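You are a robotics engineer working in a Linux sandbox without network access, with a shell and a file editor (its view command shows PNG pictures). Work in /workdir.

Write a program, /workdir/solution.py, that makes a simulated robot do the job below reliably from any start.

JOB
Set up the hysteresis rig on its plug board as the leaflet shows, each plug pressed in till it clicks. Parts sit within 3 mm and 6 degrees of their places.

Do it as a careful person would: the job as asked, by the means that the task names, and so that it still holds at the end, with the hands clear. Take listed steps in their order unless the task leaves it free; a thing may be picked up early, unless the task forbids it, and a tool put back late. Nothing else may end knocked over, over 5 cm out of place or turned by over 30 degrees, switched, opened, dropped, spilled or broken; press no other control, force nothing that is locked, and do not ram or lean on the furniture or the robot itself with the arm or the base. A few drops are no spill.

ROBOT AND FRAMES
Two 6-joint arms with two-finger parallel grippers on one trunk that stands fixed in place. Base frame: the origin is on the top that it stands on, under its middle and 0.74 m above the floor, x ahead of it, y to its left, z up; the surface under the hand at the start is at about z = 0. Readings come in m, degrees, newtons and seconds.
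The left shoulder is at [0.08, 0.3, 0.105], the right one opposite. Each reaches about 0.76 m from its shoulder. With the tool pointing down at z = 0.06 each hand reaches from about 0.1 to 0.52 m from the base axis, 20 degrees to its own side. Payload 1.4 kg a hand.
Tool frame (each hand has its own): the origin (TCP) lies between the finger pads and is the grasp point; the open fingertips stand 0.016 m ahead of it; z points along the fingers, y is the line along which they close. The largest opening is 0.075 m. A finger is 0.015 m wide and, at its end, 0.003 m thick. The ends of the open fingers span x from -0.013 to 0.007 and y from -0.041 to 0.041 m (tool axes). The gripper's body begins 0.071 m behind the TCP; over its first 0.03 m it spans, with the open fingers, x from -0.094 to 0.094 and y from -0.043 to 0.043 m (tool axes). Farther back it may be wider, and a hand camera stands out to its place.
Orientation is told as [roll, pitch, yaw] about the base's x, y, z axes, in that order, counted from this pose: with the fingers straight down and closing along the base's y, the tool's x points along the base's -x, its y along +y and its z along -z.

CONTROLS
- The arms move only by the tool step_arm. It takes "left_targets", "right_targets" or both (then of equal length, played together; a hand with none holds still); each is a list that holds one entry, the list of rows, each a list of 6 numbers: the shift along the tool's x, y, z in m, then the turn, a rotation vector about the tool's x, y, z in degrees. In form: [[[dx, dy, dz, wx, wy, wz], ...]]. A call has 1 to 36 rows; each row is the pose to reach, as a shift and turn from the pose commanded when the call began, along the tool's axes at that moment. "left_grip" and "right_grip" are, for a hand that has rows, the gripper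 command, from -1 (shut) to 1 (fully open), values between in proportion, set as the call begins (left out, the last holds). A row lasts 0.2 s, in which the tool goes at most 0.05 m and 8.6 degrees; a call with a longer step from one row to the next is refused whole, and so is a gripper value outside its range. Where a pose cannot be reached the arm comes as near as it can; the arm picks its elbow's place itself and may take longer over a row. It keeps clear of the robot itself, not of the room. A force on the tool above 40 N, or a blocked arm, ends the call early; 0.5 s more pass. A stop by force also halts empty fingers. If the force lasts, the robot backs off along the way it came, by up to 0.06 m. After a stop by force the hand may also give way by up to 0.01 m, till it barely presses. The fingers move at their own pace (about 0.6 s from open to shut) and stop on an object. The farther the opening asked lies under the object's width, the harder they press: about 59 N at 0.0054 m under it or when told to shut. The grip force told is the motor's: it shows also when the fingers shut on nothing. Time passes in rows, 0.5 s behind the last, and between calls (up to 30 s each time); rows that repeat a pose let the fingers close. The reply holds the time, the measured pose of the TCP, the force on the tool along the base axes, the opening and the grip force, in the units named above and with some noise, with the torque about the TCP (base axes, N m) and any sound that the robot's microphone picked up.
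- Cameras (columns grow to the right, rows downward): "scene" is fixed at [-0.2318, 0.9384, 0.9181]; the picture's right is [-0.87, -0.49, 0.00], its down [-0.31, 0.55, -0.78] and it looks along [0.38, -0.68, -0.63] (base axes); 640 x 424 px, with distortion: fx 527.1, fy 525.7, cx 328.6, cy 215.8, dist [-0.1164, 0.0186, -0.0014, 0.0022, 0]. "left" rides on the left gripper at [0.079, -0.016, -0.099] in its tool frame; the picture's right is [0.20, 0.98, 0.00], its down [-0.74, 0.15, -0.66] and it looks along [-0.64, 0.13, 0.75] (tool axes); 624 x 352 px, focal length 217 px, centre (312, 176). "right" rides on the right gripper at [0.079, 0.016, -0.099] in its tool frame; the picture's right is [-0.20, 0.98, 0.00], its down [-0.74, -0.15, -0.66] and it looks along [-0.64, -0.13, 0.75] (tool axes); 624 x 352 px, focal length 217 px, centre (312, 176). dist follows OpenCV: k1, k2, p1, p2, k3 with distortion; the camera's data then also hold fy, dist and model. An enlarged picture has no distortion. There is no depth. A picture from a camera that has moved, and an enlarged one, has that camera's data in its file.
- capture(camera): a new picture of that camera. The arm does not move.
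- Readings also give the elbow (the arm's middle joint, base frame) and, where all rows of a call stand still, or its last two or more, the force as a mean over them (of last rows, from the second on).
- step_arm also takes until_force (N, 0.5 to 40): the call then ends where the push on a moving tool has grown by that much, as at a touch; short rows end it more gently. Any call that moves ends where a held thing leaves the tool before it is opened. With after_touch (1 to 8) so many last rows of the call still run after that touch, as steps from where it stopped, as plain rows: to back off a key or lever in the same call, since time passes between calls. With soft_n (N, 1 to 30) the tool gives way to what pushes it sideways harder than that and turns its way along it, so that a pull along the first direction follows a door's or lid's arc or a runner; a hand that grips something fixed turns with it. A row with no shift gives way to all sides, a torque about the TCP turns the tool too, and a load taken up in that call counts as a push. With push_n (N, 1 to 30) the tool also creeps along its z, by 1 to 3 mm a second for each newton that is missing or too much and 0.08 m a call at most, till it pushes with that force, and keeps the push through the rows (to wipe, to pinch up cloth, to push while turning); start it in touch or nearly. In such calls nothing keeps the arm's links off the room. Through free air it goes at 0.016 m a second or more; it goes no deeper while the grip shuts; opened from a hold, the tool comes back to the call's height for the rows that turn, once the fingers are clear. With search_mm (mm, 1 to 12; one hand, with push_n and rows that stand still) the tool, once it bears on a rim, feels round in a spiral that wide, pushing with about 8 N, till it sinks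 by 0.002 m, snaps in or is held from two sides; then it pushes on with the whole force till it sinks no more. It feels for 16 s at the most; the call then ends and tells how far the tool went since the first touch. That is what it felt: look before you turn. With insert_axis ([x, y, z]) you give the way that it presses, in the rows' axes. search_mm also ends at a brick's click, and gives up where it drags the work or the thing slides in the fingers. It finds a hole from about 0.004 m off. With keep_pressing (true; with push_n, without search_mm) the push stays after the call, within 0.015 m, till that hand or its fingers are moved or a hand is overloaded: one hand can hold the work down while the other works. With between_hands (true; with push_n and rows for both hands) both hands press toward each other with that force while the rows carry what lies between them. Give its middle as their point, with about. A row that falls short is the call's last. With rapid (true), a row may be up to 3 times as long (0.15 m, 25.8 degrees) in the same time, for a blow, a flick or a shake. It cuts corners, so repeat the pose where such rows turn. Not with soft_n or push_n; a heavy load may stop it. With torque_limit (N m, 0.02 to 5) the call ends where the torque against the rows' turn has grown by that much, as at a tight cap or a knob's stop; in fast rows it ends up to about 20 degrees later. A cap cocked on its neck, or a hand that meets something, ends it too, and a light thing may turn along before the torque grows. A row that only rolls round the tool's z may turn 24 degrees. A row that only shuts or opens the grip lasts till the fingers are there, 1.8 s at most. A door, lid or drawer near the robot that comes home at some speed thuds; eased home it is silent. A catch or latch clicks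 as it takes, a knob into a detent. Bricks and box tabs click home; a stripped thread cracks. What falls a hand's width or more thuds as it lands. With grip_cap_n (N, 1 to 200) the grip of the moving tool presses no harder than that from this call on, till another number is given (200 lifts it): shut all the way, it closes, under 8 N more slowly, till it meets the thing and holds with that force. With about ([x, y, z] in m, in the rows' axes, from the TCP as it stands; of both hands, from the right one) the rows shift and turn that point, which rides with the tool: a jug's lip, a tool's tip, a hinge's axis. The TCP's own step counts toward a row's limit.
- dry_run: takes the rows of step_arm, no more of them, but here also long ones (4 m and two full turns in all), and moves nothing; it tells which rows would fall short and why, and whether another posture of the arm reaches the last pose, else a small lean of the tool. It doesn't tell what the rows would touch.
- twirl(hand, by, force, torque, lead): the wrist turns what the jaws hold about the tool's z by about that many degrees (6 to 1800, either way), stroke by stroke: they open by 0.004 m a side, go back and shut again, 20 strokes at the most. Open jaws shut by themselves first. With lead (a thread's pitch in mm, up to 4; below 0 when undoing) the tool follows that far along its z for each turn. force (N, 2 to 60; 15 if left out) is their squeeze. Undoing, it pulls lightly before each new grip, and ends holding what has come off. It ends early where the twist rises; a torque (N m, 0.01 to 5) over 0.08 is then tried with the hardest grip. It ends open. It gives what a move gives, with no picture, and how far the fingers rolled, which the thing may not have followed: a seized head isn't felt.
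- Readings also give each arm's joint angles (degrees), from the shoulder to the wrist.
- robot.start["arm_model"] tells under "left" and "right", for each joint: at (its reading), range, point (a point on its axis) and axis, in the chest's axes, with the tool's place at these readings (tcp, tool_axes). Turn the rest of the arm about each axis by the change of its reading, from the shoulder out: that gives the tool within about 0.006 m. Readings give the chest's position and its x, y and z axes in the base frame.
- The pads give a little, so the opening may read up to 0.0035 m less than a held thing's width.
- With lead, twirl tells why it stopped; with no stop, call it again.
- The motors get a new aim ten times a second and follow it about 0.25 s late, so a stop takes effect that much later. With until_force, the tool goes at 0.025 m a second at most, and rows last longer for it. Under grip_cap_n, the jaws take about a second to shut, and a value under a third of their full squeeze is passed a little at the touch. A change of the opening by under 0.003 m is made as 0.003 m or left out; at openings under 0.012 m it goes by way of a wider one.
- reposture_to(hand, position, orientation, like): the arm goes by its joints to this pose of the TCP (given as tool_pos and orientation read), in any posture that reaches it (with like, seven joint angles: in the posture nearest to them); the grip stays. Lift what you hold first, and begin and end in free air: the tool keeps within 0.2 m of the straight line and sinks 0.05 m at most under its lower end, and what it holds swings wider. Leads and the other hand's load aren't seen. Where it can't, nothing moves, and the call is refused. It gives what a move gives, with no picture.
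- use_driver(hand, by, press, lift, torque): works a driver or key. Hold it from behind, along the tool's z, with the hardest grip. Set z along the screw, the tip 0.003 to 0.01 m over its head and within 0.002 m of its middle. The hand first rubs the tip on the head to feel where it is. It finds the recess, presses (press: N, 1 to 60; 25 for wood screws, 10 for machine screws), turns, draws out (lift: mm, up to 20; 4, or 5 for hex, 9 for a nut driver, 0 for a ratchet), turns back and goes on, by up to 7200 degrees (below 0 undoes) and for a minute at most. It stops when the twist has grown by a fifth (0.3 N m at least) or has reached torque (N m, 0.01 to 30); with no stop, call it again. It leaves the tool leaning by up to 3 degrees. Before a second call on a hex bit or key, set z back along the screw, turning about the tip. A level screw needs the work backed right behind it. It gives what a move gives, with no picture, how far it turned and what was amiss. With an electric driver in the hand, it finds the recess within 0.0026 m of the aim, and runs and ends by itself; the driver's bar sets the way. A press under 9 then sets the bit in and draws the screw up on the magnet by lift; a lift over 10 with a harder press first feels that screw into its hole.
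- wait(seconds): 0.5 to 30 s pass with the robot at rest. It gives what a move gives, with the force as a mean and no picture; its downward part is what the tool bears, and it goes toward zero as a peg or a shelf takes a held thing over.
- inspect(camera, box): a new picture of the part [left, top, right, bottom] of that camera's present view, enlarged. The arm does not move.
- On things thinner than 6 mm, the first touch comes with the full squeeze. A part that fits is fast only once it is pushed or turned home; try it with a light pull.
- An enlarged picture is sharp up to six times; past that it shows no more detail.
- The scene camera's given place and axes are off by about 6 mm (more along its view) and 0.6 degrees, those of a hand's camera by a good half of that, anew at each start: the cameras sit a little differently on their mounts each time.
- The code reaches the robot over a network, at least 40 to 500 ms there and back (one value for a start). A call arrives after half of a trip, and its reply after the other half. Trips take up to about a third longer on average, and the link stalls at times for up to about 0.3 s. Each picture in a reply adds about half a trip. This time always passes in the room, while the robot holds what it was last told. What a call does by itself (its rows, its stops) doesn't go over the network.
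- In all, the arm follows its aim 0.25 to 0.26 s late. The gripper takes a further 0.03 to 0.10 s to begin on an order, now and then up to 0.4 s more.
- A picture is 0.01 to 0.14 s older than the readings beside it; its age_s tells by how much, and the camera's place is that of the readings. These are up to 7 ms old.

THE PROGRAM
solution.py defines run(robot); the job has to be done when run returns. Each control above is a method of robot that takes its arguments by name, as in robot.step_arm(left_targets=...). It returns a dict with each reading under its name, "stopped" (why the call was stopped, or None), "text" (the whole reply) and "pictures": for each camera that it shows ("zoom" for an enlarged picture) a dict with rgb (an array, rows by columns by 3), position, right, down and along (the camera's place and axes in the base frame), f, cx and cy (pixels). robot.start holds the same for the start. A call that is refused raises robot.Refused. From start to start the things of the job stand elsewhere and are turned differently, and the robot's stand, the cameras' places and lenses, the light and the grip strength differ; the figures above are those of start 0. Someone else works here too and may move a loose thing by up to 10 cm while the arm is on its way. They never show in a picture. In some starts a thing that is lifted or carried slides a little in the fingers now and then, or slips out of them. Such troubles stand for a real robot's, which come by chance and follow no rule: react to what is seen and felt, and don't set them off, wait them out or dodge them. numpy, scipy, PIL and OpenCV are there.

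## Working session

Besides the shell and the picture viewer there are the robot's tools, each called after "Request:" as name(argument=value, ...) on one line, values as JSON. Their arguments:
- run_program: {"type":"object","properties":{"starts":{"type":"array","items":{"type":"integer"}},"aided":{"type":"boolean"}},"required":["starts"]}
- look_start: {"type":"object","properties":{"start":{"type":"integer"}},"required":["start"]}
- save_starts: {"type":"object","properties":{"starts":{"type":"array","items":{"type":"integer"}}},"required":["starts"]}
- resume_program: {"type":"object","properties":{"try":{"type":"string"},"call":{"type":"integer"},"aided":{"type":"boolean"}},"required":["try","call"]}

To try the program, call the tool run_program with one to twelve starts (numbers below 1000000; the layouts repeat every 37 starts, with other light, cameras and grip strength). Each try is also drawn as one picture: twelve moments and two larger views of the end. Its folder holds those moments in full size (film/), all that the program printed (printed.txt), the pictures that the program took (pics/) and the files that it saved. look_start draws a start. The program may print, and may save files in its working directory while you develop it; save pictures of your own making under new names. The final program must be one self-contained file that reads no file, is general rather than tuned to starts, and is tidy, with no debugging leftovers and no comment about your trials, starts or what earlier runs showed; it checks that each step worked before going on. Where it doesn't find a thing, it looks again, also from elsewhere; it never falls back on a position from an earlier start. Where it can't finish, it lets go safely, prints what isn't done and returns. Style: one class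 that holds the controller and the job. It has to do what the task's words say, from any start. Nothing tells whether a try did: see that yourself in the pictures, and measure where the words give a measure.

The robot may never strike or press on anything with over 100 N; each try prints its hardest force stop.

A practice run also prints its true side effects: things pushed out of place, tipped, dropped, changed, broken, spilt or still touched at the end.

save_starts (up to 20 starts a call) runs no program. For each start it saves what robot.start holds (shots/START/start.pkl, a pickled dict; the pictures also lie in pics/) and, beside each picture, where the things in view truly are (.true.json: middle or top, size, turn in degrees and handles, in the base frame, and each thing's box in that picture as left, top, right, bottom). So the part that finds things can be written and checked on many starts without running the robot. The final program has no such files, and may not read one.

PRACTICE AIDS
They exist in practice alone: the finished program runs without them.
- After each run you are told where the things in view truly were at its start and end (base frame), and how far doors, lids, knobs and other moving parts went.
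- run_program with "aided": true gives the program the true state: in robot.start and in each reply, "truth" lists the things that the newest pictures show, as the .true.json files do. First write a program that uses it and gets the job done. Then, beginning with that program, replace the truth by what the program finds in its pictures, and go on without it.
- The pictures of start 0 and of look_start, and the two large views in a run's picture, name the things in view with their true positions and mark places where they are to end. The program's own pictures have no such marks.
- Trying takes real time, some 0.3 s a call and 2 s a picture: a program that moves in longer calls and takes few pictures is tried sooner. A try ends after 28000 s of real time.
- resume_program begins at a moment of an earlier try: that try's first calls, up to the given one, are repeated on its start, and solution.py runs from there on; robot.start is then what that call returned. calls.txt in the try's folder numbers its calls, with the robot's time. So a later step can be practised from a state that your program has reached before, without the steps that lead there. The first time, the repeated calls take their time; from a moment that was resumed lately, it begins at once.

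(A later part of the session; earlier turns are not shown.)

```bash
cd /workdir && cat src/g_rig.py | sed -n 1,520p
```

```text
# ---------------------------------------------------------------- the robot at work

# Joint angles of the right arm; the left arm mirrors them.
PARK = (-40, -15, 105, 80, 0, 0)
SURVEY = [(-35, -9, 93, 80, -17, 7), (-7, -16, 95, 77, 14, 78), (2, 13, 80, 74, 36, 99), (42, -8, 102, 79, 20, 107),
          (52, -13, 100, 77, -5, -32), (30, -31, 128, 25, 44, -93), (49, 1, 86, 79, 11, -87), (-37, 5, 88, 82, -45, -83),
          (0, 8, 107, 80, -39, -34)]
MIRROR = {"right": np.ones(6), "left": np.array([-1, 1, 1, 1, -1, -1])}
PLAY = np.array([0.6, 0, 0, 0.5, 1, 1.2])
WIDEST, LOOKING = 0.075, 0.019
BLOCKED = 3.6 * MM  # A lag beyond what the joints' friction makes.
PROUD = 2.4 * MM  # How high a plug stands in its socket before it clicks.
CORE_SEAT = shift(0, CRADLE_Y * MM, BOARD_TOP * MM)
# The leaflet's steps: the parts of each and their places on the board.
STEPS = [[(kind, shift(x * MM, y * MM, BOARD_TOP * MM)) for kind in kinds for x, y in SOCKETS[kind]]
         for kinds in (("link",), ("white", "yellow", "orange", "green"))]
STEPS += [[("core", CORE_SEAT)], *([(kind, CORE_SEAT @ shift(x * MM, 0, 0.04))] for kind, x in COILS.items()),
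          [("yoke", CORE_SEAT @ shift(z=0.07))]]
NAMES = {"link": "link plug", "white": "fuse plug", "yellow": "yellow resistor plug", "orange": "orange resistor plug",
         "green": "capacitor plug", "core": "ferrite core", "red": "red coil", "blue": "blue coil", "yoke": "ferrite yoke"}
MOST_TROUBLES, MOST_TRANSFERS, MOST_DABS, MOST_TIPS = 14, 80, 12, 6


class HysteresisRig:
    """The controller of both arms and the job. Whatever goes wrong raises RuntimeError and leads to a new survey."""

    def __init__(self, robot):
        self.robot, self.rng = robot, np.random.default_rng(0)
        self.held, self.way_out, self.stations, self.shunned, self.clicked = None, {}, {}, [], False
        self.lens = {hand: robot.start["pictures"][hand] for hand in HANDS}
        self.read, self.joints, self.width, self.mounts, self.zero = {}, {}, {}, {}, dict.fromkeys(HANDS, 0)
        self.note(robot.start)
        for hand in HANDS:
            # The tool's readings lie a steady bit beside the cameras' places, and are brought in line with them.
            self.mounts[hand] = inverse(self.read[hand]) @ self.camera_pose(self.lens[hand])
            self.zero[hand] = self.read[hand][:3, :3] @ (self.mounts[hand][:3, 3] - CAMERA_PLACE[hand])
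            self.mounts[hand][:3, 3] = CAMERA_PLACE[hand]
        self.note(robot.start)
        self.aim, self.aim_known = dict(self.read), dict.fromkeys(HANDS, True)
        self.errors = np.zeros(ERROR_COUNT)
        self.arms = {hand: arm_errors(self.errors, hand) for hand in HANDS}
        self.cast, self.slabs, self.parts, self.cloth = {}, {}, [], np.zeros(MAP_SIZE, np.float32)
        self.steps = [[Record(kind=kind, pose=pose, part=None, home=False) for kind, pose in step] for step in STEPS]

    # ------------------------------------------------------------ moving

    def note(self, reply):
        self.reply = reply
        self.clicked |= "snap" in reply["text"]
        for hand in HANDS:
            pose = shift(*np.array(reply[hand + "_tool_pos"]) + self.zero[hand])
            pose[:3, :3] = Rotation.from_euler("xyz", reply[hand + "_orientation"], degrees=True).as_matrix() @ DOWN[:3, :3]
            self.read[hand], self.joints[hand], self.width[hand] = pose, backward(hand, pose), reply[hand + "_grip_width"]

    def tool(self, hand):
        return true_tool(self.arms[hand], self.joints[hand])

    def lag(self, hand):
        """How far the tool is above the pose that it was sent to: it grows as the tool presses on something."""
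        return self.read[hand][2, 3] - self.aim[hand][2, 3]

    def play(self, hand, rows, touching=False, **options):
        """Sends the arm through rows of joint angles and keeps track of the pose that it was last sent to."""
        if joint_room(np.array(rows)).min() < -1:
            raise RuntimeError("a pose is out of reach")
        poses = forward(hand, np.array(rows))
        for first in range(0, len(poses), 36):
            steps = [twist_of(inverse(self.aim[hand]) @ pose) / (1, 1, 1, DEG, DEG, DEG) for pose in poses[first:first + 36]]
            self.note(self.robot.step_arm(**{hand + "_targets": [np.array(steps).tolist()]}, **options))
            self.aim[hand] = poses[first:first + 36][-1]
            self.trace_move(hand, len(steps), touching, options)  #D
            miss = twist_of(inverse(self.aim[hand]) @ self.read[hand])
            allowed = 4 * MM if "out of reach" in self.reply["text"] else np.inf if touching or not self.aim_known[hand] else 0.015
            if self.reply["stopped"] or np.linalg.norm(miss[:3]) > allowed:
                self.aim[hand], self.aim_known[hand] = self.read[hand], False
                raise RuntimeError(f"the arm was stopped: {self.reply['stopped']}" if self.reply["stopped"] else "the arm fell short")
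        if not touching:
            self.aim[hand] = self.aim[hand] @ pose_of(miss * (0.3 if self.aim_known[hand] else 1))
            self.aim_known[hand] = True

    def follow(self, hand, waypoints, pace=0.04, **options):
        """Moves through joint waypoints, slowly at both ends."""
        waypoints = [backward(hand, self.aim[hand]), *waypoints]
        if not np.isfinite(waypoints).all():
            raise RuntimeError("a pose is out of reach")
        dense = np.concatenate([np.linspace(a, b, 25) for a, b in zip(waypoints, waypoints[1:])])
        poses = forward(hand, dense)
        way = np.r_[0, np.cumsum([max(distance, angle * 0.005) + 1e-7 for distance, angle in map(apart, poses, poses[1:])])]
        speed = np.minimum(min(pace, 0.038), 0.008 + 0.5 * np.minimum(way, way[-1] - way))
        clock = np.r_[0, np.cumsum(np.diff(way) / np.maximum(speed[1:], speed[:-1]))]
        ticks = np.linspace(0, clock[-1], int(clock[-1]) + 2)[1:]
        rows = np.stack([np.interp(ticks, clock, column) for column in dense.T], 1)
        self.play(hand, [*rows, rows[-1]], **options)

    def line(self, hand, tool, pace=0.02, **options):
        """Moves the tool straight to a pose."""
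        start = true_tool(self.arms[hand], backward(hand, self.aim[hand]))
        twist = twist_of(inverse(start) @ tool)
        self.follow(hand, joints_for(self.arms[hand], np.array([start @ pose_of(twist * k / 4) for k in (1, 2, 3, 4)])), pace, **options)

    def ease_to(self, hand, tool, touching=False):
        """Comes down to a pose with every joint turning one way, so that its play always lies on the same side."""
        joints, above = joints_for(self.arms[hand], np.array([tool, shift(z=6 * MM) @ tool]))
        start = above + np.where(above - joints > -0.1, PLAY, -PLAY)
        now = backward(hand, self.aim[hand])
        lead = np.linspace(now, start, 2 + int(np.nan_to_num(abs(start - now)).max() / 3.5))[1:]
        self.play(hand, [*lead, start, (start + joints) / 2, joints, joints], touching)

    def bear(self, hand, tool, force):
        """Bears down at a pose with about so many newtons; every joint is sent ahead by what it will yield."""
        joints = joints_for(self.arms[hand], shift(z=-force * FLEX) @ tool)
        self.follow(hand, [pushing(hand, joints, np.array([0, 0, -force]))], 0.006, touching=True)

    def set_fingers(self, hand, opening, touching=True):
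        self.play(hand, [backward(hand, self.aim[hand])], touching, **self.grip(hand, opening))

    @staticmethod
    def grip(hand, opening):
        return {hand + "_grip": float(np.clip(2 * opening / WIDEST - 1, -1, 1))}

    def heights(self, without=None, more=()):
        """The height map of everything that is known to stand on the table."""
        slabs = {name: pose for name, pose in self.slabs.items() if name != "leaflet"}
        leaflet = leaflet_solids(self.slabs["leaflet"]) if "leaflet" in self.slabs else []
        return height_map([*FIXTURES, *leaflet, *solids_of(slabs, self.standing(without)), *more])

    def standing(self, without=None):
        return [part for part in self.parts if part is not without and not (self.held and part is self.held.part)]

    def holds(self, hand):
        return self.held is not None and self.held.hand == hand

    def tool_points(self, hand, opening):
        """Points on the gripper and on what it holds."""
        if self.holds(hand):
            return np.r_[gripper_points(hand, self.width[hand]), carry(inverse(self.held.grasp), SHAPES[self.held.part.kind].outline)]
        return gripper_points(hand, opening)

    def travel(self, hand, joints, opening=LOOKING):
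        """Goes round or over everything to these joint angles; the other arm is parked first."""
        other = OTHER[hand]
        if not np.allclose(joints, PARK * MIRROR[hand]):
            self.park(other)
        heights = self.heights(more=arm_solids(self.arms[other], self.joints[other], self.width[other]))
        near_map, points = widened(heights, MM) - 2 * MM, self.tool_points(hand, opening)
        for margin, cloth in ((0.02, self.cloth), (0.008, 0.5 * self.cloth), (0.005, 0)):
            path = route(near_map, widened(np.maximum(heights, cloth), margin), self.arms[hand], self.joints[hand], joints, points, self.rng)
            if path:
                return self.follow(hand, path, 2 * margin, **({} if self.holds(hand) else self.grip(hand, opening)))
        raise RuntimeError("there is no free way")

    def park(self, hand):
        if abs(self.joints[hand] - PARK * MIRROR[hand]).max() > 4:
            self.travel(hand, PARK * MIRROR[hand])

    def leave(self, hand):
        """Takes the hand out of a tight place by the way that was kept free for it."""
        if hand in self.way_out:
            self.line(hand, self.way_out.pop(hand))

    # ------------------------------------------------------------ looking

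    @staticmethod
    def camera_pose(picture):
        u, _, v = np.linalg.svd(np.c_[picture["right"], picture["down"], picture["along"]])
        pose = shift(*picture["position"])
        pose[:3, :3] = u @ v
        return pose

    def mount(self, hand):
        return self.mounts[hand] @ self.arms[hand].mount

    def picture(self, hand, box=None):
        """A view from the hand's camera, enlarged to the box if one is given."""
        reply = self.robot.inspect(camera=hand, box=box) if box else self.robot.capture(camera=hand)
        picture = reply["pictures"]["zoom" if box else hand]
        self.clicked |= "snap" in reply["text"]
        self.read[hand] = self.camera_pose(picture) @ inverse(self.mounts[hand])
        self.joints[hand] = backward(hand, self.read[hand])
        view = Record(hand=hand, joints=self.joints[hand], rgb=picture["rgb"], f=picture["f"], whole=not box,
                      centre=np.array([picture["cx"], picture["cy"]]) - 0.5, carried=gripper_solids(self.width[hand]),
                      image=cv2.GaussianBlur(picture["rgb"], (0, 0), 0.6), blurred=cv2.GaussianBlur(picture["rgb"], (0, 0), 1.8))
        self.set_pose(view)
        self.trace_view(view)  #D
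        return view

    def set_pose(self, view):
        tool = true_tool(self.arms[view.hand], view.joints)
        view.pose, view.obstacles = tool @ self.mount(view.hand), placed(view.carried, tool)

    def prepare(self, view, margin):
        """Labels the view's colours, leaving out the hand."""
        view.labels = labelled(view.rgb, self.cast[view.hand])
        paint(view, view.obstacles, margin)
        view.pale = np.where(view.labels == LABEL["dark"], labelled(view.rgb, self.cast[view.hand], 1.7), view.labels)
        return view

    def look(self, hand, point, size):
        """An enlarged view that takes in so many metres round the point."""
        lens = self.lens[hand]
        whole = np.array(lens["rgb"].shape[1::-1])
        x, y, z = carry(inverse(self.tool(hand) @ self.mount(hand)), point[None])[0]
        extent = whole * np.clip(size * lens["f"] / z / whole[1], 1 / 6, 1)
        corner = np.clip(np.array([x, y]) / z * lens["f"] + (lens["cx"], lens["cy"]) - extent / 2, 0, whole - extent)
        return self.prepare(self.picture(hand, np.r_[corner, corner + extent].round().astype(int).tolist()), MM)

    def with_load(self, view):
        """The view with what the hand holds counted as a part of the hand."""
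        if self.holds(view.hand):
            view.carried = view.carried + placed(SHAPES[self.held.part.kind].solids, inverse(self.held.grasp))
            self.set_pose(view)
        return view

    def look_around(self, point, count, size=0.14):
        """Near views of a point from different sides."""
        far_map, solids = widened(np.maximum(self.heights(), self.cloth), 0.025), solids_of(self.slabs, self.standing())
        choices = {hand: viewpoints(far_map, self.arms[hand], self.mount(hand), point, solids, self.tool_points(hand, LOOKING), self.rng)
                   for hand in HANDS}
        hand = max(HANDS, key=lambda hand: len(choices[hand][0]))
        joints, eyes = choices[hand]
        views = []
        for index in spread_out(eyes, min(count, len(eyes))) if len(eyes) else ():
            self.travel(hand, joints[index])
            views.append(self.prepare(self.with_load(self.look(hand, point, size)), 3 * MM))
        return views

    def survey(self):
        """Looks over the whole table with both hands, and learns from it where everything is, the hands included."""
        views = []
        for hand in HANDS:
            self.park(hand)
        for hand in HANDS:
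            width, height = self.lens[hand]["rgb"].shape[1::-1]
            poses, heights = SURVEY * MIRROR[hand], widened(self.heights(), 0.012)
            for joints in poses[arm_is_clear(heights, self.arms[hand], poses, self.tool_points(hand, LOOKING))]:
                self.travel(hand, joints)
                boxes = [0, 0, width // 2, height // 2], [width // 2, 0, width, height // 2], None
                views += [self.with_load(self.picture(hand, box)) for box in boxes]
            if hand not in self.cast:
                self.cast[hand] = colour_cast([view for view in views if view.hand == hand])
        self.locate_slabs([self.prepare(view, 3 * MM) for view in views])
        self.locate_parts(views)

    def locate_slabs(self, views):
        """Finds the board, the block, the tray and the leaflet, and the arms' errors from how they show."""
        wholes = [view for view in views if view.whole]

        def sightings(name, pose, reaches, prior):
            result = []
            for group in (views[first:first + 3] for first in range(0, len(views), 3)):
                found = fit(group if reaches[0] < 10 else group[2:], SHAPES[name], pose, prior, reaches)
                if found.count > 50 and found.score > 0.4:
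                    information = loosened(found.information * found.score ** 4, stiffness(0.6, 0.12)) + np.eye(6)
                    result.append(Record(hand=group[0].hand, name=name, joints=group[0].joints, seen=inverse(group[0].pose) @ found.pose,
< truncated lines 255-283 >
...0, 12, 6, 3, 2)).pose
        for name, pose in slabs.items():
            self.move_slab(name, pose)

    def move_slab(self, name, pose):
        """Notes a slab's new place; what is seated in it goes along."""
        for part in self.parts:
            if part.on == name:
                part.pose = pose @ inverse(self.slabs[name]) @ part.pose
        self.slabs[name] = pose

    def goals(self):
        return [goal for step in self.steps for goal in step]

    def locate_parts(self, views):
        """Finds the parts that are not yet in place, with nearer looks where one is doubtful or missing."""
        self.check_goals(views)
        known = [goal.part for goal in self.goals() if goal.part]
        former = [part for part in self.standing() if all(part is not other for other in known)]
        if self.held:
            self.held.part.pose = shift(z=1)
            known.append(self.held.part)
        for looks_left in (2, 1, 0):
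            colours = colour_map(views, self.slabs, known)
            found = find_parts(views, colours, self.slabs, known, former, self.rng)
            for part in found:
                part.pose = part.pose if part.on else settled(part.kind, part.pose, self.slabs)
            self.parts = known + found
            self.cloth = cloth_heights(colours, solids_of(self.slabs, self.parts))
            self.trace_parts()  #D
            known = known + [part for part in found if part.merit > SURE]
            former = [part for part in found if part.merit <= SURE]
            points = [middle_of(part) for part in former]
            for kind, count in PART_COUNTS.items():
                if sum(part.kind == kind for part in self.parts) < count:
                    points += spots(colours, kind, solids_of(self.slabs, self.parts))[:2]
            if not points or not looks_left:
                break
            for point in points[:4]:
                views = views + self.look_around(point, 3)
        for part in self.loose_parts():
            self.claim(part)

    def loose_parts(self):
        return [part for part in self.standing() if all(part is not goal.part for goal in self.goals())]

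    def ways_round(self, goal):
        """The poses in which a part meets this goal."""
        return self.slabs["board"] @ goal.pose @ turn(2, np.arange(0, 360, 90 if goal.kind in COILS else 180))

    def claim(self, part):
        """Notes that a part is in its place if it is; a plug is home only once it has clicked."""
        plug = part.kind in SOCKETS
        for goal in self.goals():
            for pose in self.ways_round(goal) if goal.kind == part.kind and not goal.part else ():
                miss = inverse(pose) @ part.pose
                distance, angle = apart(shift(z=np.clip(miss[2, 3], 0, 0.012 * plug)), miss)
                if distance < 2.5 * MM and angle < 5:
                    goal.part, goal.home, part.on = part, not plug, "board"

    def check_goals(self, views):
        """Takes back every goal whose part these views plainly do not show in its place."""
        for goal in self.goals():
            if goal.part:
                share, count = colour_share(views, SHAPES[goal.kind], goal.part.pose, solids_of(self.slabs, self.standing(goal.part)))
                self.trace("check", goal.kind, share=share, count=count)  #D
                if count > 12 and share < 0.3:
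                    goal.part.on, goal.part, goal.home = None, None, False

    def sight_slab(self, view, name):
        """Where this view shows the board or the block; its noted place follows by half."""
        others = {other: pose for other, pose in self.slabs.items() if other != name}
        obstacles = solids_of(others, self.standing()) + self.load_solids(view.hand)
        pose = self.slabs[name]
        frame = shift(*self.tool(view.hand)[:2, 3], pose[2, 3])
        found = refit(view, SHAPES[name], pose, frame, (4, 4, 1.5), (0.5, 0.5, 1.2), obstacles, self.rng)
        self.trace_fit(view, name, pose, found, obstacles)  #D
        if found.score < 0.4 and found.count > 15:
            raise RuntimeError(f"the {name} is not where it was")
        step = twist_of(inverse(frame) @ found.pose @ inverse(pose) @ frame) * (0.5, 0.5, 0, 0, 0, 0.5)
        self.move_slab(name, frame @ pose_of(step) @ inverse(frame) @ pose)
        return found.pose

    def load_solids(self, hand):
        return placed(SHAPES[self.held.part.kind].solids, self.tool(hand) @ inverse(self.held.grasp)) if self.holds(hand) else []

    def sight(self, hand, part):
        """Where the hand, standing close before it, sees a part; how deep it lies follows from what bears it."""
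        shape, level = SHAPES[part.kind], abs(part.pose[2, :3]).max() > 0.9999
        view = self.look(hand, middle_of(part), 0.12 if part.on or part.kind not in SOCKETS else 0.09)
        change, spread = np.eye(4), ((2.5, 2.5, 0.6), (0.3, 0.3, 4)) if level else ((2.5, 2.5, 1.5), (2, 2, 4))
        if part.on:
            change = self.sight_slab(view, part.on) @ inverse(self.slabs[part.on])
            spread = (0.3, 0.3, 0.4 if part.on == "block" else 3), (0.3, 0.3, 1)
        obstacles = placed(solids_of(self.slabs, self.standing(part)), change)
        frame = change @ shift(*part.pose[:3, 3] if part.on else middle_of(part))
        found = refit(view, shape, change @ part.pose, frame, *spread, obstacles, self.rng)
        self.trace_fit(view, part.kind, change @ part.pose, found, obstacles)  #D
        if (found.score < 0.3 or found.share < 0.15) and found.count > 10:
            raise RuntimeError(f"the {NAMES[part.kind]} is not where it was")
        part.pose = settled(part.kind, found.pose, self.slabs) if level and not part.on else inverse(change) @ found.pose
        return found.pose

    def sight_held(self, view):
        """Measures how the part lies in the fingers: it keeps its distance from the camera, or has slid downwards."""
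        held, tool = self.held, self.tool(view.hand)
        shape, pose = SHAPES[held.part.kind], tool @ inverse(between_pads(held.grasp, held.planned))
        sight = carry(inverse(held.grasp), shape.middle[None])[0] - self.mount(view.hand)[:3, 3]
        kept, slid = (refit(view, shape, pose, tool @ turn(1, np.arctan2(axis[0], axis[2]) / DEG), *spread, [], self.rng)
                      for axis, spread in ((sight, ((1, 0.5, 0.25), (0.3, 0.4, 0.3))), (tool[2], ((0.5, 0.5, 5), (0.3, 10, 0.3)))))
        found = slid if slid.merit > kept.merit + 0.12 else kept
        self.trace_fit(view, held.part.kind, pose, found, [], f"held({slid.merit - kept.merit:.2f})")  #D
        if found.score < 0.15:
            raise RuntimeError(f"the {NAMES[held.part.kind]} does not show in the fingers")
        held.grasp = inverse(found.pose) @ tool
        distance, angle = apart(pose, found.pose)
        if distance > 9 * MM or angle > 10:
            raise RuntimeError(f"the {NAMES[held.part.kind]} has slid in the fingers")

    def look_at_held(self):
        hand, shape = self.held.hand, SHAPES[self.held.part.kind]
        self.sight_held(self.look(hand, carry(self.tool(hand) @ inverse(self.held.grasp), shape.middle[None])[0], 0.05 + 2 * shape.half.max()))

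    # ------------------------------------------------------------ planning

    def places_for(self, part, goal, maps, count):
        """The goal in every way round, and so many places where the part could be set down on its way."""
        places = [Record(pose=pose, on="board", goal=goal, extra=0) for pose in (self.ways_round(goal) if goal else ())]
        if count and goal and part.kind in SOCKETS:
            places += [Record(pose=seat @ turn(2, way), on=name, goal=None, extra=1)
                       for name, seat in plug_seats(self.slabs) for way in (0, 180)
                       if name == "block" and all(apart(seat, other.pose)[0] > 0.03 for other in self.standing(part))]
        if count:
            centre = self.tool(self.held.hand)[:3, 3] if self.held else middle_of(part)
            rests = list(resting_places(part.kind, np.maximum(maps.exact, maps.cloth), centre, count, self.rng))
            places += [Record(pose=pose, on=None, goal=None, extra=0.5) for pose in self.stations.get(part.kind, []) + rests]
        return places

    def place_costs(self, maps, hand, kind, grasps, places, gap=FINGER_GAPS[1], strict=True):
        """The cost of each place with each grasp; sockets have to be in the camera's view, and failures are shunned.

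        Plans are strict about limits, so that they still hold when the part lies a little differently in the fingers.
        """
        poses, seated = np.array([place.pose for place in places]), np.array([place.on is not None for place in places])
        costs = handling_costs(maps, self.arms[hand], grasps, poses, np.where(seated, ENTRY[kind] + 0.018, 0.03), gap, 3.5 if strict else 1.5)
        dip = camera_dip(poses, grasps)
        seeing = np.where(dip > (0.33 if strict else 0.28), 5 * np.maximum(0.62 - dip, 0), np.inf)
        costs += np.where(seated[:, None], seeing, 2.5 * np.maximum(0.45 - dip, 0))
        for failed in (tool for own, tool in self.shunned if own == hand):
            for i in np.flatnonzero(np.linalg.norm(poses[:, :3, 3] - failed[:3, 3], axis=1) < 0.09):
                tools = inverse(failed) @ poses[i] @ grasps.tool
                costs[i] += 2 * (np.linalg.norm(tools[:, :3, 3], axis=1) < 0.02) * (np.trace(tools[:, :3, :3], axis1=1, axis2=2) > 2.85)
        return costs

    def maps(self, part):
        """Height maps of everything but this part, with more and more room kept round the things."""
        exact = self.heights(part)
        return Record(exact=exact, tight=widened(exact, MM), roomy=widened(exact, 3 * MM), wide=widened(exact, 6 * MM), cloth=self.cloth)

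    def plan(self, part, goal, count):
        """The cheapest chain of transfers that takes a part to its goal: its cost and its first grasp."""
        maps = self.maps(part)
        grasps, places = GRASPS[part.kind], self.places_for(part, goal, maps, count)
        costs = np.hstack([self.place_costs(maps, hand, part.kind, grasps, places) for hand in HANDS])
        arrived, holding = costs_to_go(costs, places)
        plan = Record(part=part, goal=goal, places=places, arrived=arrived, maps=maps)
        if self.held:
            plan.cost = self.best_place(plan)[0]
            return plan
        roomy, tight = (np.hstack([self.place_costs(maps, hand, part.kind, grasps, [part], gap)[0] for hand in HANDS]) for gap in FINGER_GAPS[1:])
        totals = np.minimum(roomy, tight + 0.7) + holding
        hand, index = divmod(totals.argmin(), len(grasps.tool))
        plan.next = places[(costs[:, totals.argmin()] + arrived).argmin()]
        plan.cost, plan.hand, plan.grasp, plan.width = totals.min(), HANDS[hand], grasps.tool[index], grasps.width[index]
        return plan

    def best_place(self, plan):
        """The cheapest of the plan's places for the part as it lies in the fingers, and its cost."""
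        held = self.held
        grasp = Record(tool=held.grasp[None], width=np.array([held.width]), cost=np.zeros(1))
        lowered = Record(**{**vars(plan.maps), "tight": plan.maps.tight - 1.5 * MM})
        roomy, tight = (self.place_costs(maps, held.hand, held.part.kind, grasp, plan.places, gap, False)[:, 0]
                        for maps, gap in zip((plan.maps, lowered), FINGER_GAPS[1:]))
        totals = np.minimum(roomy, tight + 0.7) + plan.arrived
        totals[[held.doubted and place.on is not None for place in plan.places]] = np.inf
        return totals.min(), plan.places[totals.argmin()]

    def best_plan(self, goals):
        """A plan for one of these goals; those farthest from the plug block's arm come first."""
        for goal in sorted(goals, key=lambda goal: -np.linalg.norm((self.slabs["board"] @ goal.pose)[:3, 3] - arm_root("right"))):
            parts = [part for part in ([self.held.part] if self.held else self.loose_parts()) if part.kind == goal.kind]
            best = Record(cost=np.inf)
            for count, good_enough in ((0, 5), (400, 10), (1600, np.inf)):
                best = min([best] + [self.plan(part, goal, count) for part in parts], key=lambda plan: plan.cost)
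                if best.cost < good_enough:
                    useful = [place.pose for place, cost in zip(best.places, best.arrived) if not place.on and cost < best.cost]
                    self.stations = {goal.kind: useful[-200:]}
                    return best
        raise RuntimeError("no way to bring the " + " or the ".join(sorted({NAMES[goal.kind] for goal in goals})))

    def finger_gap(self, heights, hand, tool, width):
        """The widest gap beside a part that the fingers have room for."""
        return next((gap for gap in FINGER_GAPS if headroom(heights, carry(tool, gripper_points(hand, width + 2 * gap))) > 0), FINGER_GAPS[-1])

    # ------------------------------------------------------------ handling

    def pick(self, plan):
        """Takes the part up; returns False if it lies so differently that a new plan is needed."""
        hand, part, grasp = plan.hand, plan.part, plan.grasp
        planned = part.pose @ grasp
        gap = self.finger_gap(plan.maps.roomy, hand, planned, plan.width)
        gap = max(gap, min(self.finger_gap(plan.maps.tight, hand, planned, plan.width), FINGER_GAPS[1]))
        self.trace("pick", part.kind, hand=hand, cost=plan.cost, tool=planned, width=plan.width, gap=gap, on=part.on)  #D
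        self.shunned.append((hand, planned))
        self.travel(hand, joints_for(self.arms[hand], planned @ shift(z=-BACK_OFF)), plan.width + 2 * gap)
        tool = self.sight(hand, part) @ grasp
        distance, angle = apart(planned, tool)
        if distance > 8 * MM or angle > 12:
            self.shunned.pop()
            return False
        self.way_out[hand] = tool @ shift(z=-BACK_OFF)
        self.line(hand, tool @ shift(z=-0.026))
        tool = self.sight(hand, part) @ grasp
        self.line(hand, tool @ shift(z=-0.022))
        self.line(hand, tool, 0.008, touching=True)
        if np.linalg.norm(self.read[hand][:3, 3] - self.aim[hand][:3, 3]) > 3.5 * MM:
            raise RuntimeError(f"the fingers do not get round the {NAMES[part.kind]}")
        measured = between_pads(inverse(self.sight(hand, part)) @ self.tool(hand), grasp)
        self.set_fingers(hand, 0)
        if abs(self.width[hand] + MM - plan.width) > 3.5 * MM:
            self.set_fingers(hand, min(plan.width, self.width[hand] + 0.02) + 2 * gap)
            raise RuntimeError(f"the fingers do not shut squarely on the {NAMES[part.kind]}")
        self.held = Record(hand=hand, part=part, grasp=measured, planned=grasp, width=plan.width, origin=tool, troubles=0, doubted=False)
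        self.way_out[hand], part.on = shift(z=ENTRY[part.kind] + 0.018 if part.on else 0.03) @ tool, None
        self.leave(hand)
        self.look_at_held()
        self.shunned.pop()
        return True
```

```bash
cd /workdir && sed -n 252,286p src/g_rig.py; echo ......; sed -n 520,800p src/g_rig.py
```

```text
                if found.count > 50 and found.score > 0.4:
                    information = loosened(found.information * found.score ** 4, stiffness(0.6, 0.12)) + np.eye(6)
                    result.append(Record(hand=group[0].hand, name=name, joints=group[0].joints, seen=inverse(group[0].pose) @ found.pose,
                                         root=np.linalg.cholesky(information).T, weight=(found.score - 0.4) * found.count))
            return result

        def learn(slabs, seen):
            if len(seen) < 3:
                raise RuntimeError("the plug board does not show")
            self.errors, slabs, _ = calibrate(self.errors, slabs, seen, self.mounts)
            self.arms = {hand: arm_errors(self.errors, hand) for hand in HANDS}
            for view in views:
                self.set_pose(view)
            return slabs

        def guesses(name, planes, yaws, count):
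            found = slab_guesses(wholes, name, planes, yaws)
            if len(found) < count:
                raise RuntimeError(f"the {name} does not show")
            return found[:count]

        board, = guesses("board", [shift(z=BOARD_TOP * MM)], range(0, 180, 6), 1)
        trials = [(pose, sightings("board", pose, (25, 15, 8, 4, 2, 1), stiffness(20, 4))) for pose in (board, board @ turn(2, 180))]
        board, seen = max(trials, key=lambda trial: sum(sighting.weight for sighting in trial[1]))
        slabs = learn({"board": board}, seen)
        slabs = learn(slabs, sightings("board", slabs["board"], (12, 7, 4, 2, 1), stiffness(10, 2)))
        woods = sorted(guesses("block", [shift(z=0.014)], range(0, 180, 4), 2), key=lambda pose: pose[1, 3])
        slabs.update(block=shift(z=0.006) @ woods[0], tray=shift(z=0.006) @ woods[1])
        for reaches, prior in (((12, 7, 4, 2, 1), stiffness(8, 1.5)), ((5, 3, 2, 1), stiffness(4, 0.7))):
            slabs = learn(slabs, sum((sightings(name, pose, reaches, prior) for name, pose in slabs.items()), []))
        leaning = [shift(x=x) @ turn(2, -90) @ turn(0, 60) @ shift(y=0.1525) for x in np.arange(0.38, 0.6, 0.015)]
        slabs["leaflet"] = fit(wholes, SHAPES["leaflet"], *guesses("leaflet", leaning, [0], 1), stiffness(20, 2), (20, 12, 6, 3, 2)).pose
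        for name, pose in slabs.items():
            self.move_slab(name, pose)

......
        return True

    def bring(self, pose, pace=0.02, **options):
        """Moves the held part straight to a pose."""
        self.line(self.held.hand, pose @ self.held.grasp, pace, **options)

    def release(self, pose, heights):
        """Lets the part go where it is and draws the hand back."""
        held = self.held
        tool = pose @ held.grasp
        self.set_fingers(held.hand, held.width + 2 * self.finger_gap(heights, held.hand, self.tool(held.hand), held.width))
        self.held, self.way_out[held.hand] = None, tool @ shift(z=-BACK_OFF)
        self.leave(held.hand)

    def set_down(self, place, heights):
        """Sets the held part down on flat ground."""
        hand, part, pose = self.held.hand, self.held.part, place.pose
        self.travel(hand, joints_for(self.arms[hand], shift(z=0.03) @ pose @ self.held.grasp))
        self.look_at_held()
        self.way_out[hand] = shift(z=0.03) @ pose @ self.held.grasp
        self.bring(shift(z=6 * MM) @ pose)
        for depth in (1.5 * MM, 3.5 * MM):
            self.bring(shift(z=-depth) @ pose, 0.004, touching=True)
            if self.lag(hand) > MM:
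                break
        if self.lag(hand) > 6.5 * MM:
            raise RuntimeError(f"something is in the way of the {NAMES[part.kind]}")
        pose = shift(z=self.lag(hand) - depth) @ pose
        self.bring(pose, touching=True)
        part.pose = place.pose
        self.release(pose, heights)

    def sight_target(self, place, seat):
        """Where the hand sees the held part's seat; the part is measured in the same view."""
        hand, kind = self.held.hand, self.held.part.kind
        point = (self.slabs[place.on] @ seat @ shift(z=ENTRY[kind] / 2))[:3, 3]
        view = self.look(hand, point, 0.11 if kind in SOCKETS else 0.16)
        self.sight_held(view)
        slab = self.sight_slab(view, place.on)
        if kind in SOCKETS or kind == "core":
            return slab @ seat
        core = next(part for part in self.parts if part.kind == "core")
        change = slab @ inverse(self.slabs["board"])
        obstacles = placed(solids_of(self.slabs, self.standing(core)), change) + self.load_solids(hand)
        found = refit(view, SHAPES["core"], slab @ CORE_SEAT, slab @ CORE_SEAT, (0.6, 0.6, 0.2), (0.5, 0.15, 0.6), obstacles, self.rng)
        self.trace_fit(view, "core", slab @ CORE_SEAT, found, obstacles)  #D
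        return (found.pose @ inverse(CORE_SEAT) if found.score > 0.4 else slab) @ seat

    def line_up(self, place, seat):
        """Hovers with the part just over its seat till two looks agree; returns the seat as the hand sees it."""
        hand, hover = self.held.hand, shift(z=ENTRY[self.held.part.kind] + 5 * MM)
        target = self.sight_target(place, seat)
        for _ in range(4):
            before = target @ self.held.grasp
            self.ease_to(hand, target @ hover @ self.held.grasp)
            target = self.sight_target(place, seat)
            distance, angle = apart(before, target @ self.held.grasp)
            self.trace("line up", distance=distance / MM, angle=angle)  #D
            if distance < 2 * MM and angle < 1.5:
                break
        return target

    def lower(self, target, heights):
        """Lowers the part by these heights over its seat; returns where it went in, or None if it is held up."""
        hand = self.held.hand
        for index, height in enumerate(heights):
            self.bring(target @ shift(z=height), 0.005, touching=True)
            self.trace("feel", height=height / MM, lag=self.lag(hand) / MM)  #D
            if self.lag(hand) > (1.6 * BLOCKED if index else BLOCKED):
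                return None
            target = shift(*0.5 * (self.read[hand] - self.aim[hand])[:2, 3]) @ target
        return target

    def dab_in(self, place, seat):
        """Dabs the plug at its socket till it sinks in; each miss is looked at and tells where to try next."""
        hand, pins = self.held.hand, ENTRY["link"]
        misses, drift = [], np.zeros(3)
        for dab in range(MOST_DABS):
            if dab % 6 == 0:
                target = self.line_up(place, seat)
            aimed = likeliest_socket(self.held.grasp[:3, 1], misses, self.rng)
            x, y, yaw = aimed - drift
            spot = target @ shift(x * MM, y * MM) @ turn(2, yaw)
            self.ease_to(hand, spot @ shift(z=pins + 4 * MM) @ self.held.grasp, touching=True)
            entered = self.lower(spot, [pins - 7 * MM])
            if entered is not None:
                return entered
            self.bear(hand, spot @ shift(z=pins - 5 * MM) @ self.held.grasp, 9)
            reached = inverse(self.sight_target(place, seat)) @ self.tool(hand) @ inverse(self.held.grasp) @ shift(z=-pins)
            self.trace("miss" if reached[2, 3] > -4 * MM else "sunk", aimed=aimed, at=offset_of(reached), off=twist_of(reached)[2:5] / (MM, DEG, DEG))  #D
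            if reached[2, 3] < -4 * MM:
                return shift(*((self.tool(hand) @ inverse(self.held.grasp))[:2, 3] - spot[:2, 3]) / 2) @ spot
            stray = offset_of(reached) - aimed
            misses += [aimed + stray] + [aimed] * bool(misfit(stray) > 1.5)
            drift += 0.3 * np.clip(stray, -1.5, 1.5)
            self.follow(hand, joints_for(self.arms[hand], spot @ np.array([shift(z=pins), shift(z=pins + 8 * MM)]) @ self.held.grasp), 0.02, touching=True)
        return None

    def slide_in(self, place, seat):
        """Tips the part into its close-fitting seat, by one corner after another till it sinks in."""
        hand, kind = self.held.hand, self.held.part.kind
        heights, points, first = self.heights(), gripper_points(hand, self.width[hand]), ENTRY[kind] - 7 * MM

        def way(signs):
            return tipped_way(self.arms[hand], kind, target, self.held.grasp, signs)

        def room(signs):
            joints = way(signs)
            return joint_room(joints).min() if arm_is_clear(heights, self.arms[hand], np.nan_to_num(joints[:2]), points).all() else -1

        target = self.sight_target(place, seat)
        corners = sorted(itertools.product((-1, 1), repeat=2), key=room, reverse=True)
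        for signs in ([signs for signs in corners if room(signs) > 1] * MOST_TIPS)[:MOST_TIPS]:
            self.follow(hand, way(signs)[:1], 0.02, touching=True)
            for _ in range(2):
                target = self.sight_target(place, seat)
                self.ease_to(hand, true_tool(self.arms[hand], way(signs)[0]))
            for joints in way(signs)[1:]:
                self.follow(hand, [joints], 0.006, touching=True)
            entered = self.lower(target, np.linspace(first, 0, 1 + int(np.ceil(first / 0.011 - 0.01))))
            self.trace("tipped", signs=signs, room=room(signs), entered=entered is not None)  #D
            if entered is not None:
                return entered
            self.bring(target @ shift(z=ENTRY[kind] + 0.01), 0.008, touching=True)
        return None

    def press(self, hand, tool):
        """Presses down at this pose, harder and harder, till a plug clicks, and eases off again."""
        for force in range(8, 37, 4):
            if not self.clicked and self.reply[hand + "_force"][2] < 31:
                self.bear(hand, shift(z=PROUD) @ tool, force)
                last = force  #D
        self.trace("press", depth=locals().get("last", 0), clicked=self.clicked, force=self.reply[hand + "_force"], off=dd(tool, self.tool(hand)))  #D
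        self.follow(hand, [joints_for(self.arms[hand], tool)], 0.012, touching=True)

    def press_home(self, goal):
        """Presses a plug that stands in its socket with the shut fingertips, as nearly from above as an arm can."""
        plug, maps = goal.part, self.maps(goal.part)
        costs = np.array([self.place_costs(maps, hand, plug.kind, POKES, [plug], 0)[0] for hand in HANDS])
        if costs.min() == np.inf:
            raise RuntimeError(f"no way to press the {NAMES[plug.kind]}")
        hand, poke = HANDS[costs.min(1).argmin()], POKES.tool[costs.min(0).argmin()]
        self.trace("poke", plug.kind, hand=hand, cost=costs.min(), tool=plug.pose @ poke)  #D
        self.shunned.append((hand, plug.pose @ poke))
        self.travel(hand, joints_for(self.arms[hand], plug.pose @ poke @ shift(z=-BACK_OFF)))
        self.way_out[hand], self.clicked = plug.pose @ poke @ shift(z=-BACK_OFF), False
        seen = self.sight(hand, plug)
        self.line(hand, shift(z=0.014) @ seen @ poke, **self.grip(hand, 0))
        self.line(hand, shift(z=2 * MM) @ seen @ poke, 0.008, touching=True)
        self.press(hand, shift(z=-self.height_of(goal)) @ seen @ poke)
        self.line(hand, shift(z=0.014) @ seen @ poke, touching=True)
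        self.line(hand, self.way_out.pop(hand), **self.grip(hand, LOOKING))
        self.sight(hand, plug)
        self.trace("poked", clicked=self.clicked, height=self.height_of(goal) / MM)  #D
        goal.home = self.clicked or self.height_of(goal) < 0.4 * PROUD
        if not goal.home:
            raise RuntimeError(f"the {NAMES[plug.kind]} does not click")

    def height_of(self, goal):
        """How far a goal's part was last seen to stand above its place."""
        return (inverse(self.slabs["board"] @ goal.pose) @ goal.part.pose)[2, 3]

    def insert(self, place, heights):
        """Puts the held part into a socket, into the cradle or onto the core; if it will not go in, it stays held."""
        hand, part = self.held.hand, self.held.part
        seat, above = inverse(self.slabs[place.on]) @ place.pose, shift(z=ENTRY[part.kind] + 0.018)
        self.shunned.append((hand, place.pose @ self.held.grasp))
        self.travel(hand, joints_for(self.arms[hand], place.pose @ above @ self.held.grasp))
        self.way_out[hand], self.clicked = place.pose @ above @ self.held.grasp, False
        target = (self.dab_in if part.kind in SOCKETS else self.slide_in)(place, seat)
        clicks = place.goal is not None and part.kind in SOCKETS
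        if target is not None and clicks:
            self.press(hand, target @ self.held.grasp)
        elif target is not None:
            self.bring(target @ shift(z=-1.5 * MM), 0.004, touching=True)
        if target is None or self.lag(hand) > 9 * MM:
            self.trace("REFUSED", part.kind, lag=self.lag(hand) / MM)  #D
            self.held.doubted = True
            return self.leave(hand)
        self.shunned.pop()
        part.pose, part.on = self.slabs[place.on] @ seat, place.on
        if clicks:
            place.goal.part, place.goal.home = part, self.clicked
        self.release(target, heights)
        if not clicks:
            self.sight(hand, part)
            self.claim(part)
        self.trace("placed", part.kind, on=place.on, goal=place.goal and place.goal.home, clicked=self.clicked, miss=twist_of(inverse(self.slabs[place.on] @ seat) @ part.pose) / (MM, MM, MM, DEG, DEG, DEG))  #D

    def transfer(self, goals):
        """Brings a part to one of these goals, or one station nearer to it."""
        if self.held and (self.held.troubles > 1 or all(goal.kind != self.held.part.kind for goal in goals)):
            self.put_away()
            raise RuntimeError("a part had to be put aside")
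        plan = self.best_plan(goals)
        if not self.held and not self.pick(plan):
            return
        cost, place = self.best_place(plan)
        if cost > plan.cost:
            self.shunned.append((plan.hand, plan.next.pose @ plan.grasp))
            plan = self.best_plan([plan.goal])
            cost, place = self.best_place(plan)
        self.trace("place", plan.part.kind, cost=cost, on=place.on, goal=place.goal is not None, pose=place.pose, tool=place.pose @ self.held.grasp)  #D
        (self.insert if place.on else self.set_down)(place, plan.maps.roomy)

    def put_away(self):
        """Sets the held part down on free ground by feel, however it lies in the fingers."""
        hand, part = self.held.hand, self.held.part
        maps = self.maps(part)
        places = self.places_for(part, None, maps, 1500)
        cost, place = self.best_place(Record(places=places, arrived=np.zeros(len(places)), maps=maps))
        tool = place.pose @ self.held.grasp if cost < np.inf else self.held.origin
        self.travel(hand, joints_for(self.arms[hand], shift(z=0.03) @ tool))
        self.way_out[hand] = shift(z=0.03) @ tool
        for height in np.arange(0.022, -0.009, -0.002):
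            self.line(hand, shift(z=height) @ tool, touching=True)
            if self.lag(hand) > 3 * MM or self.reply[hand + "_force"][2] > 8:
                break
        part.pose = self.tool(hand) @ inverse(self.held.grasp)
        self.release(part.pose, maps.tight)

    # ------------------------------------------------------------ the job

    def recover(self):
        """Gets both hands out of where they are, and notes whether the part is still held."""
        if self.held:
            self.held.troubles += 1
            self.set_fingers(self.held.hand, 0)
            if self.width[self.held.hand] < 0.006:
                self.parts = self.standing()
                self.held = None
        for hand in HANDS:
            self.leave(hand)

    def advance(self):
        """Does the next thing that the leaflet asks for; returns False once everything is seen to be in place."""
        for step in self.steps:
            undone = [goal for goal in step if not goal.home]
            standing = [goal for goal in undone if goal.part]
            if standing and not self.held:
                self.press_home(standing[0])
            elif undone:
                self.transfer([goal for goal in undone if not goal.part])
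            if undone:
                return True
        self.check_goals(self.look_around((self.slabs["board"] @ shift(z=0.05))[:3, 3], 3, 0.3))
        if not all(goal.home for goal in self.goals()):
            raise RuntimeError("a part has left its place")
        return False

    def work(self):
        troubles, surveyed = 0, False
        for _ in range(MOST_TRANSFERS):
            try:
                if not surveyed:
                    self.recover()
                    self.survey()
                    surveyed = True
                if not self.advance():
                    break
            except (RuntimeError, self.robot.Refused) as trouble:
                print("Looking again:", trouble)
                self.trace("TROUBLE", str(trouble))  #D
                troubles, surveyed = troubles + 1, False
                if troubles >= MOST_TROUBLES:
                    break
        self.finish()

    def finish(self):
        """Lets go of what is held, takes the hands clear and tells what is not done."""
        for action in (self.recover, lambda: self.held and self.put_away(), *(lambda hand=hand: self.park(hand) for hand in HANDS)):
            try:
                action()
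            except (RuntimeError, self.robot.Refused) as trouble:
                print("While taking the hands clear:", trouble)
        undone = [NAMES[goal.kind] for goal in self.goals() if not goal.home]
        print("Not in place: " + ", ".join(undone) if undone else "The hysteresis rig is set up.")


def run(robot):
    HysteresisRig(robot).work()
```

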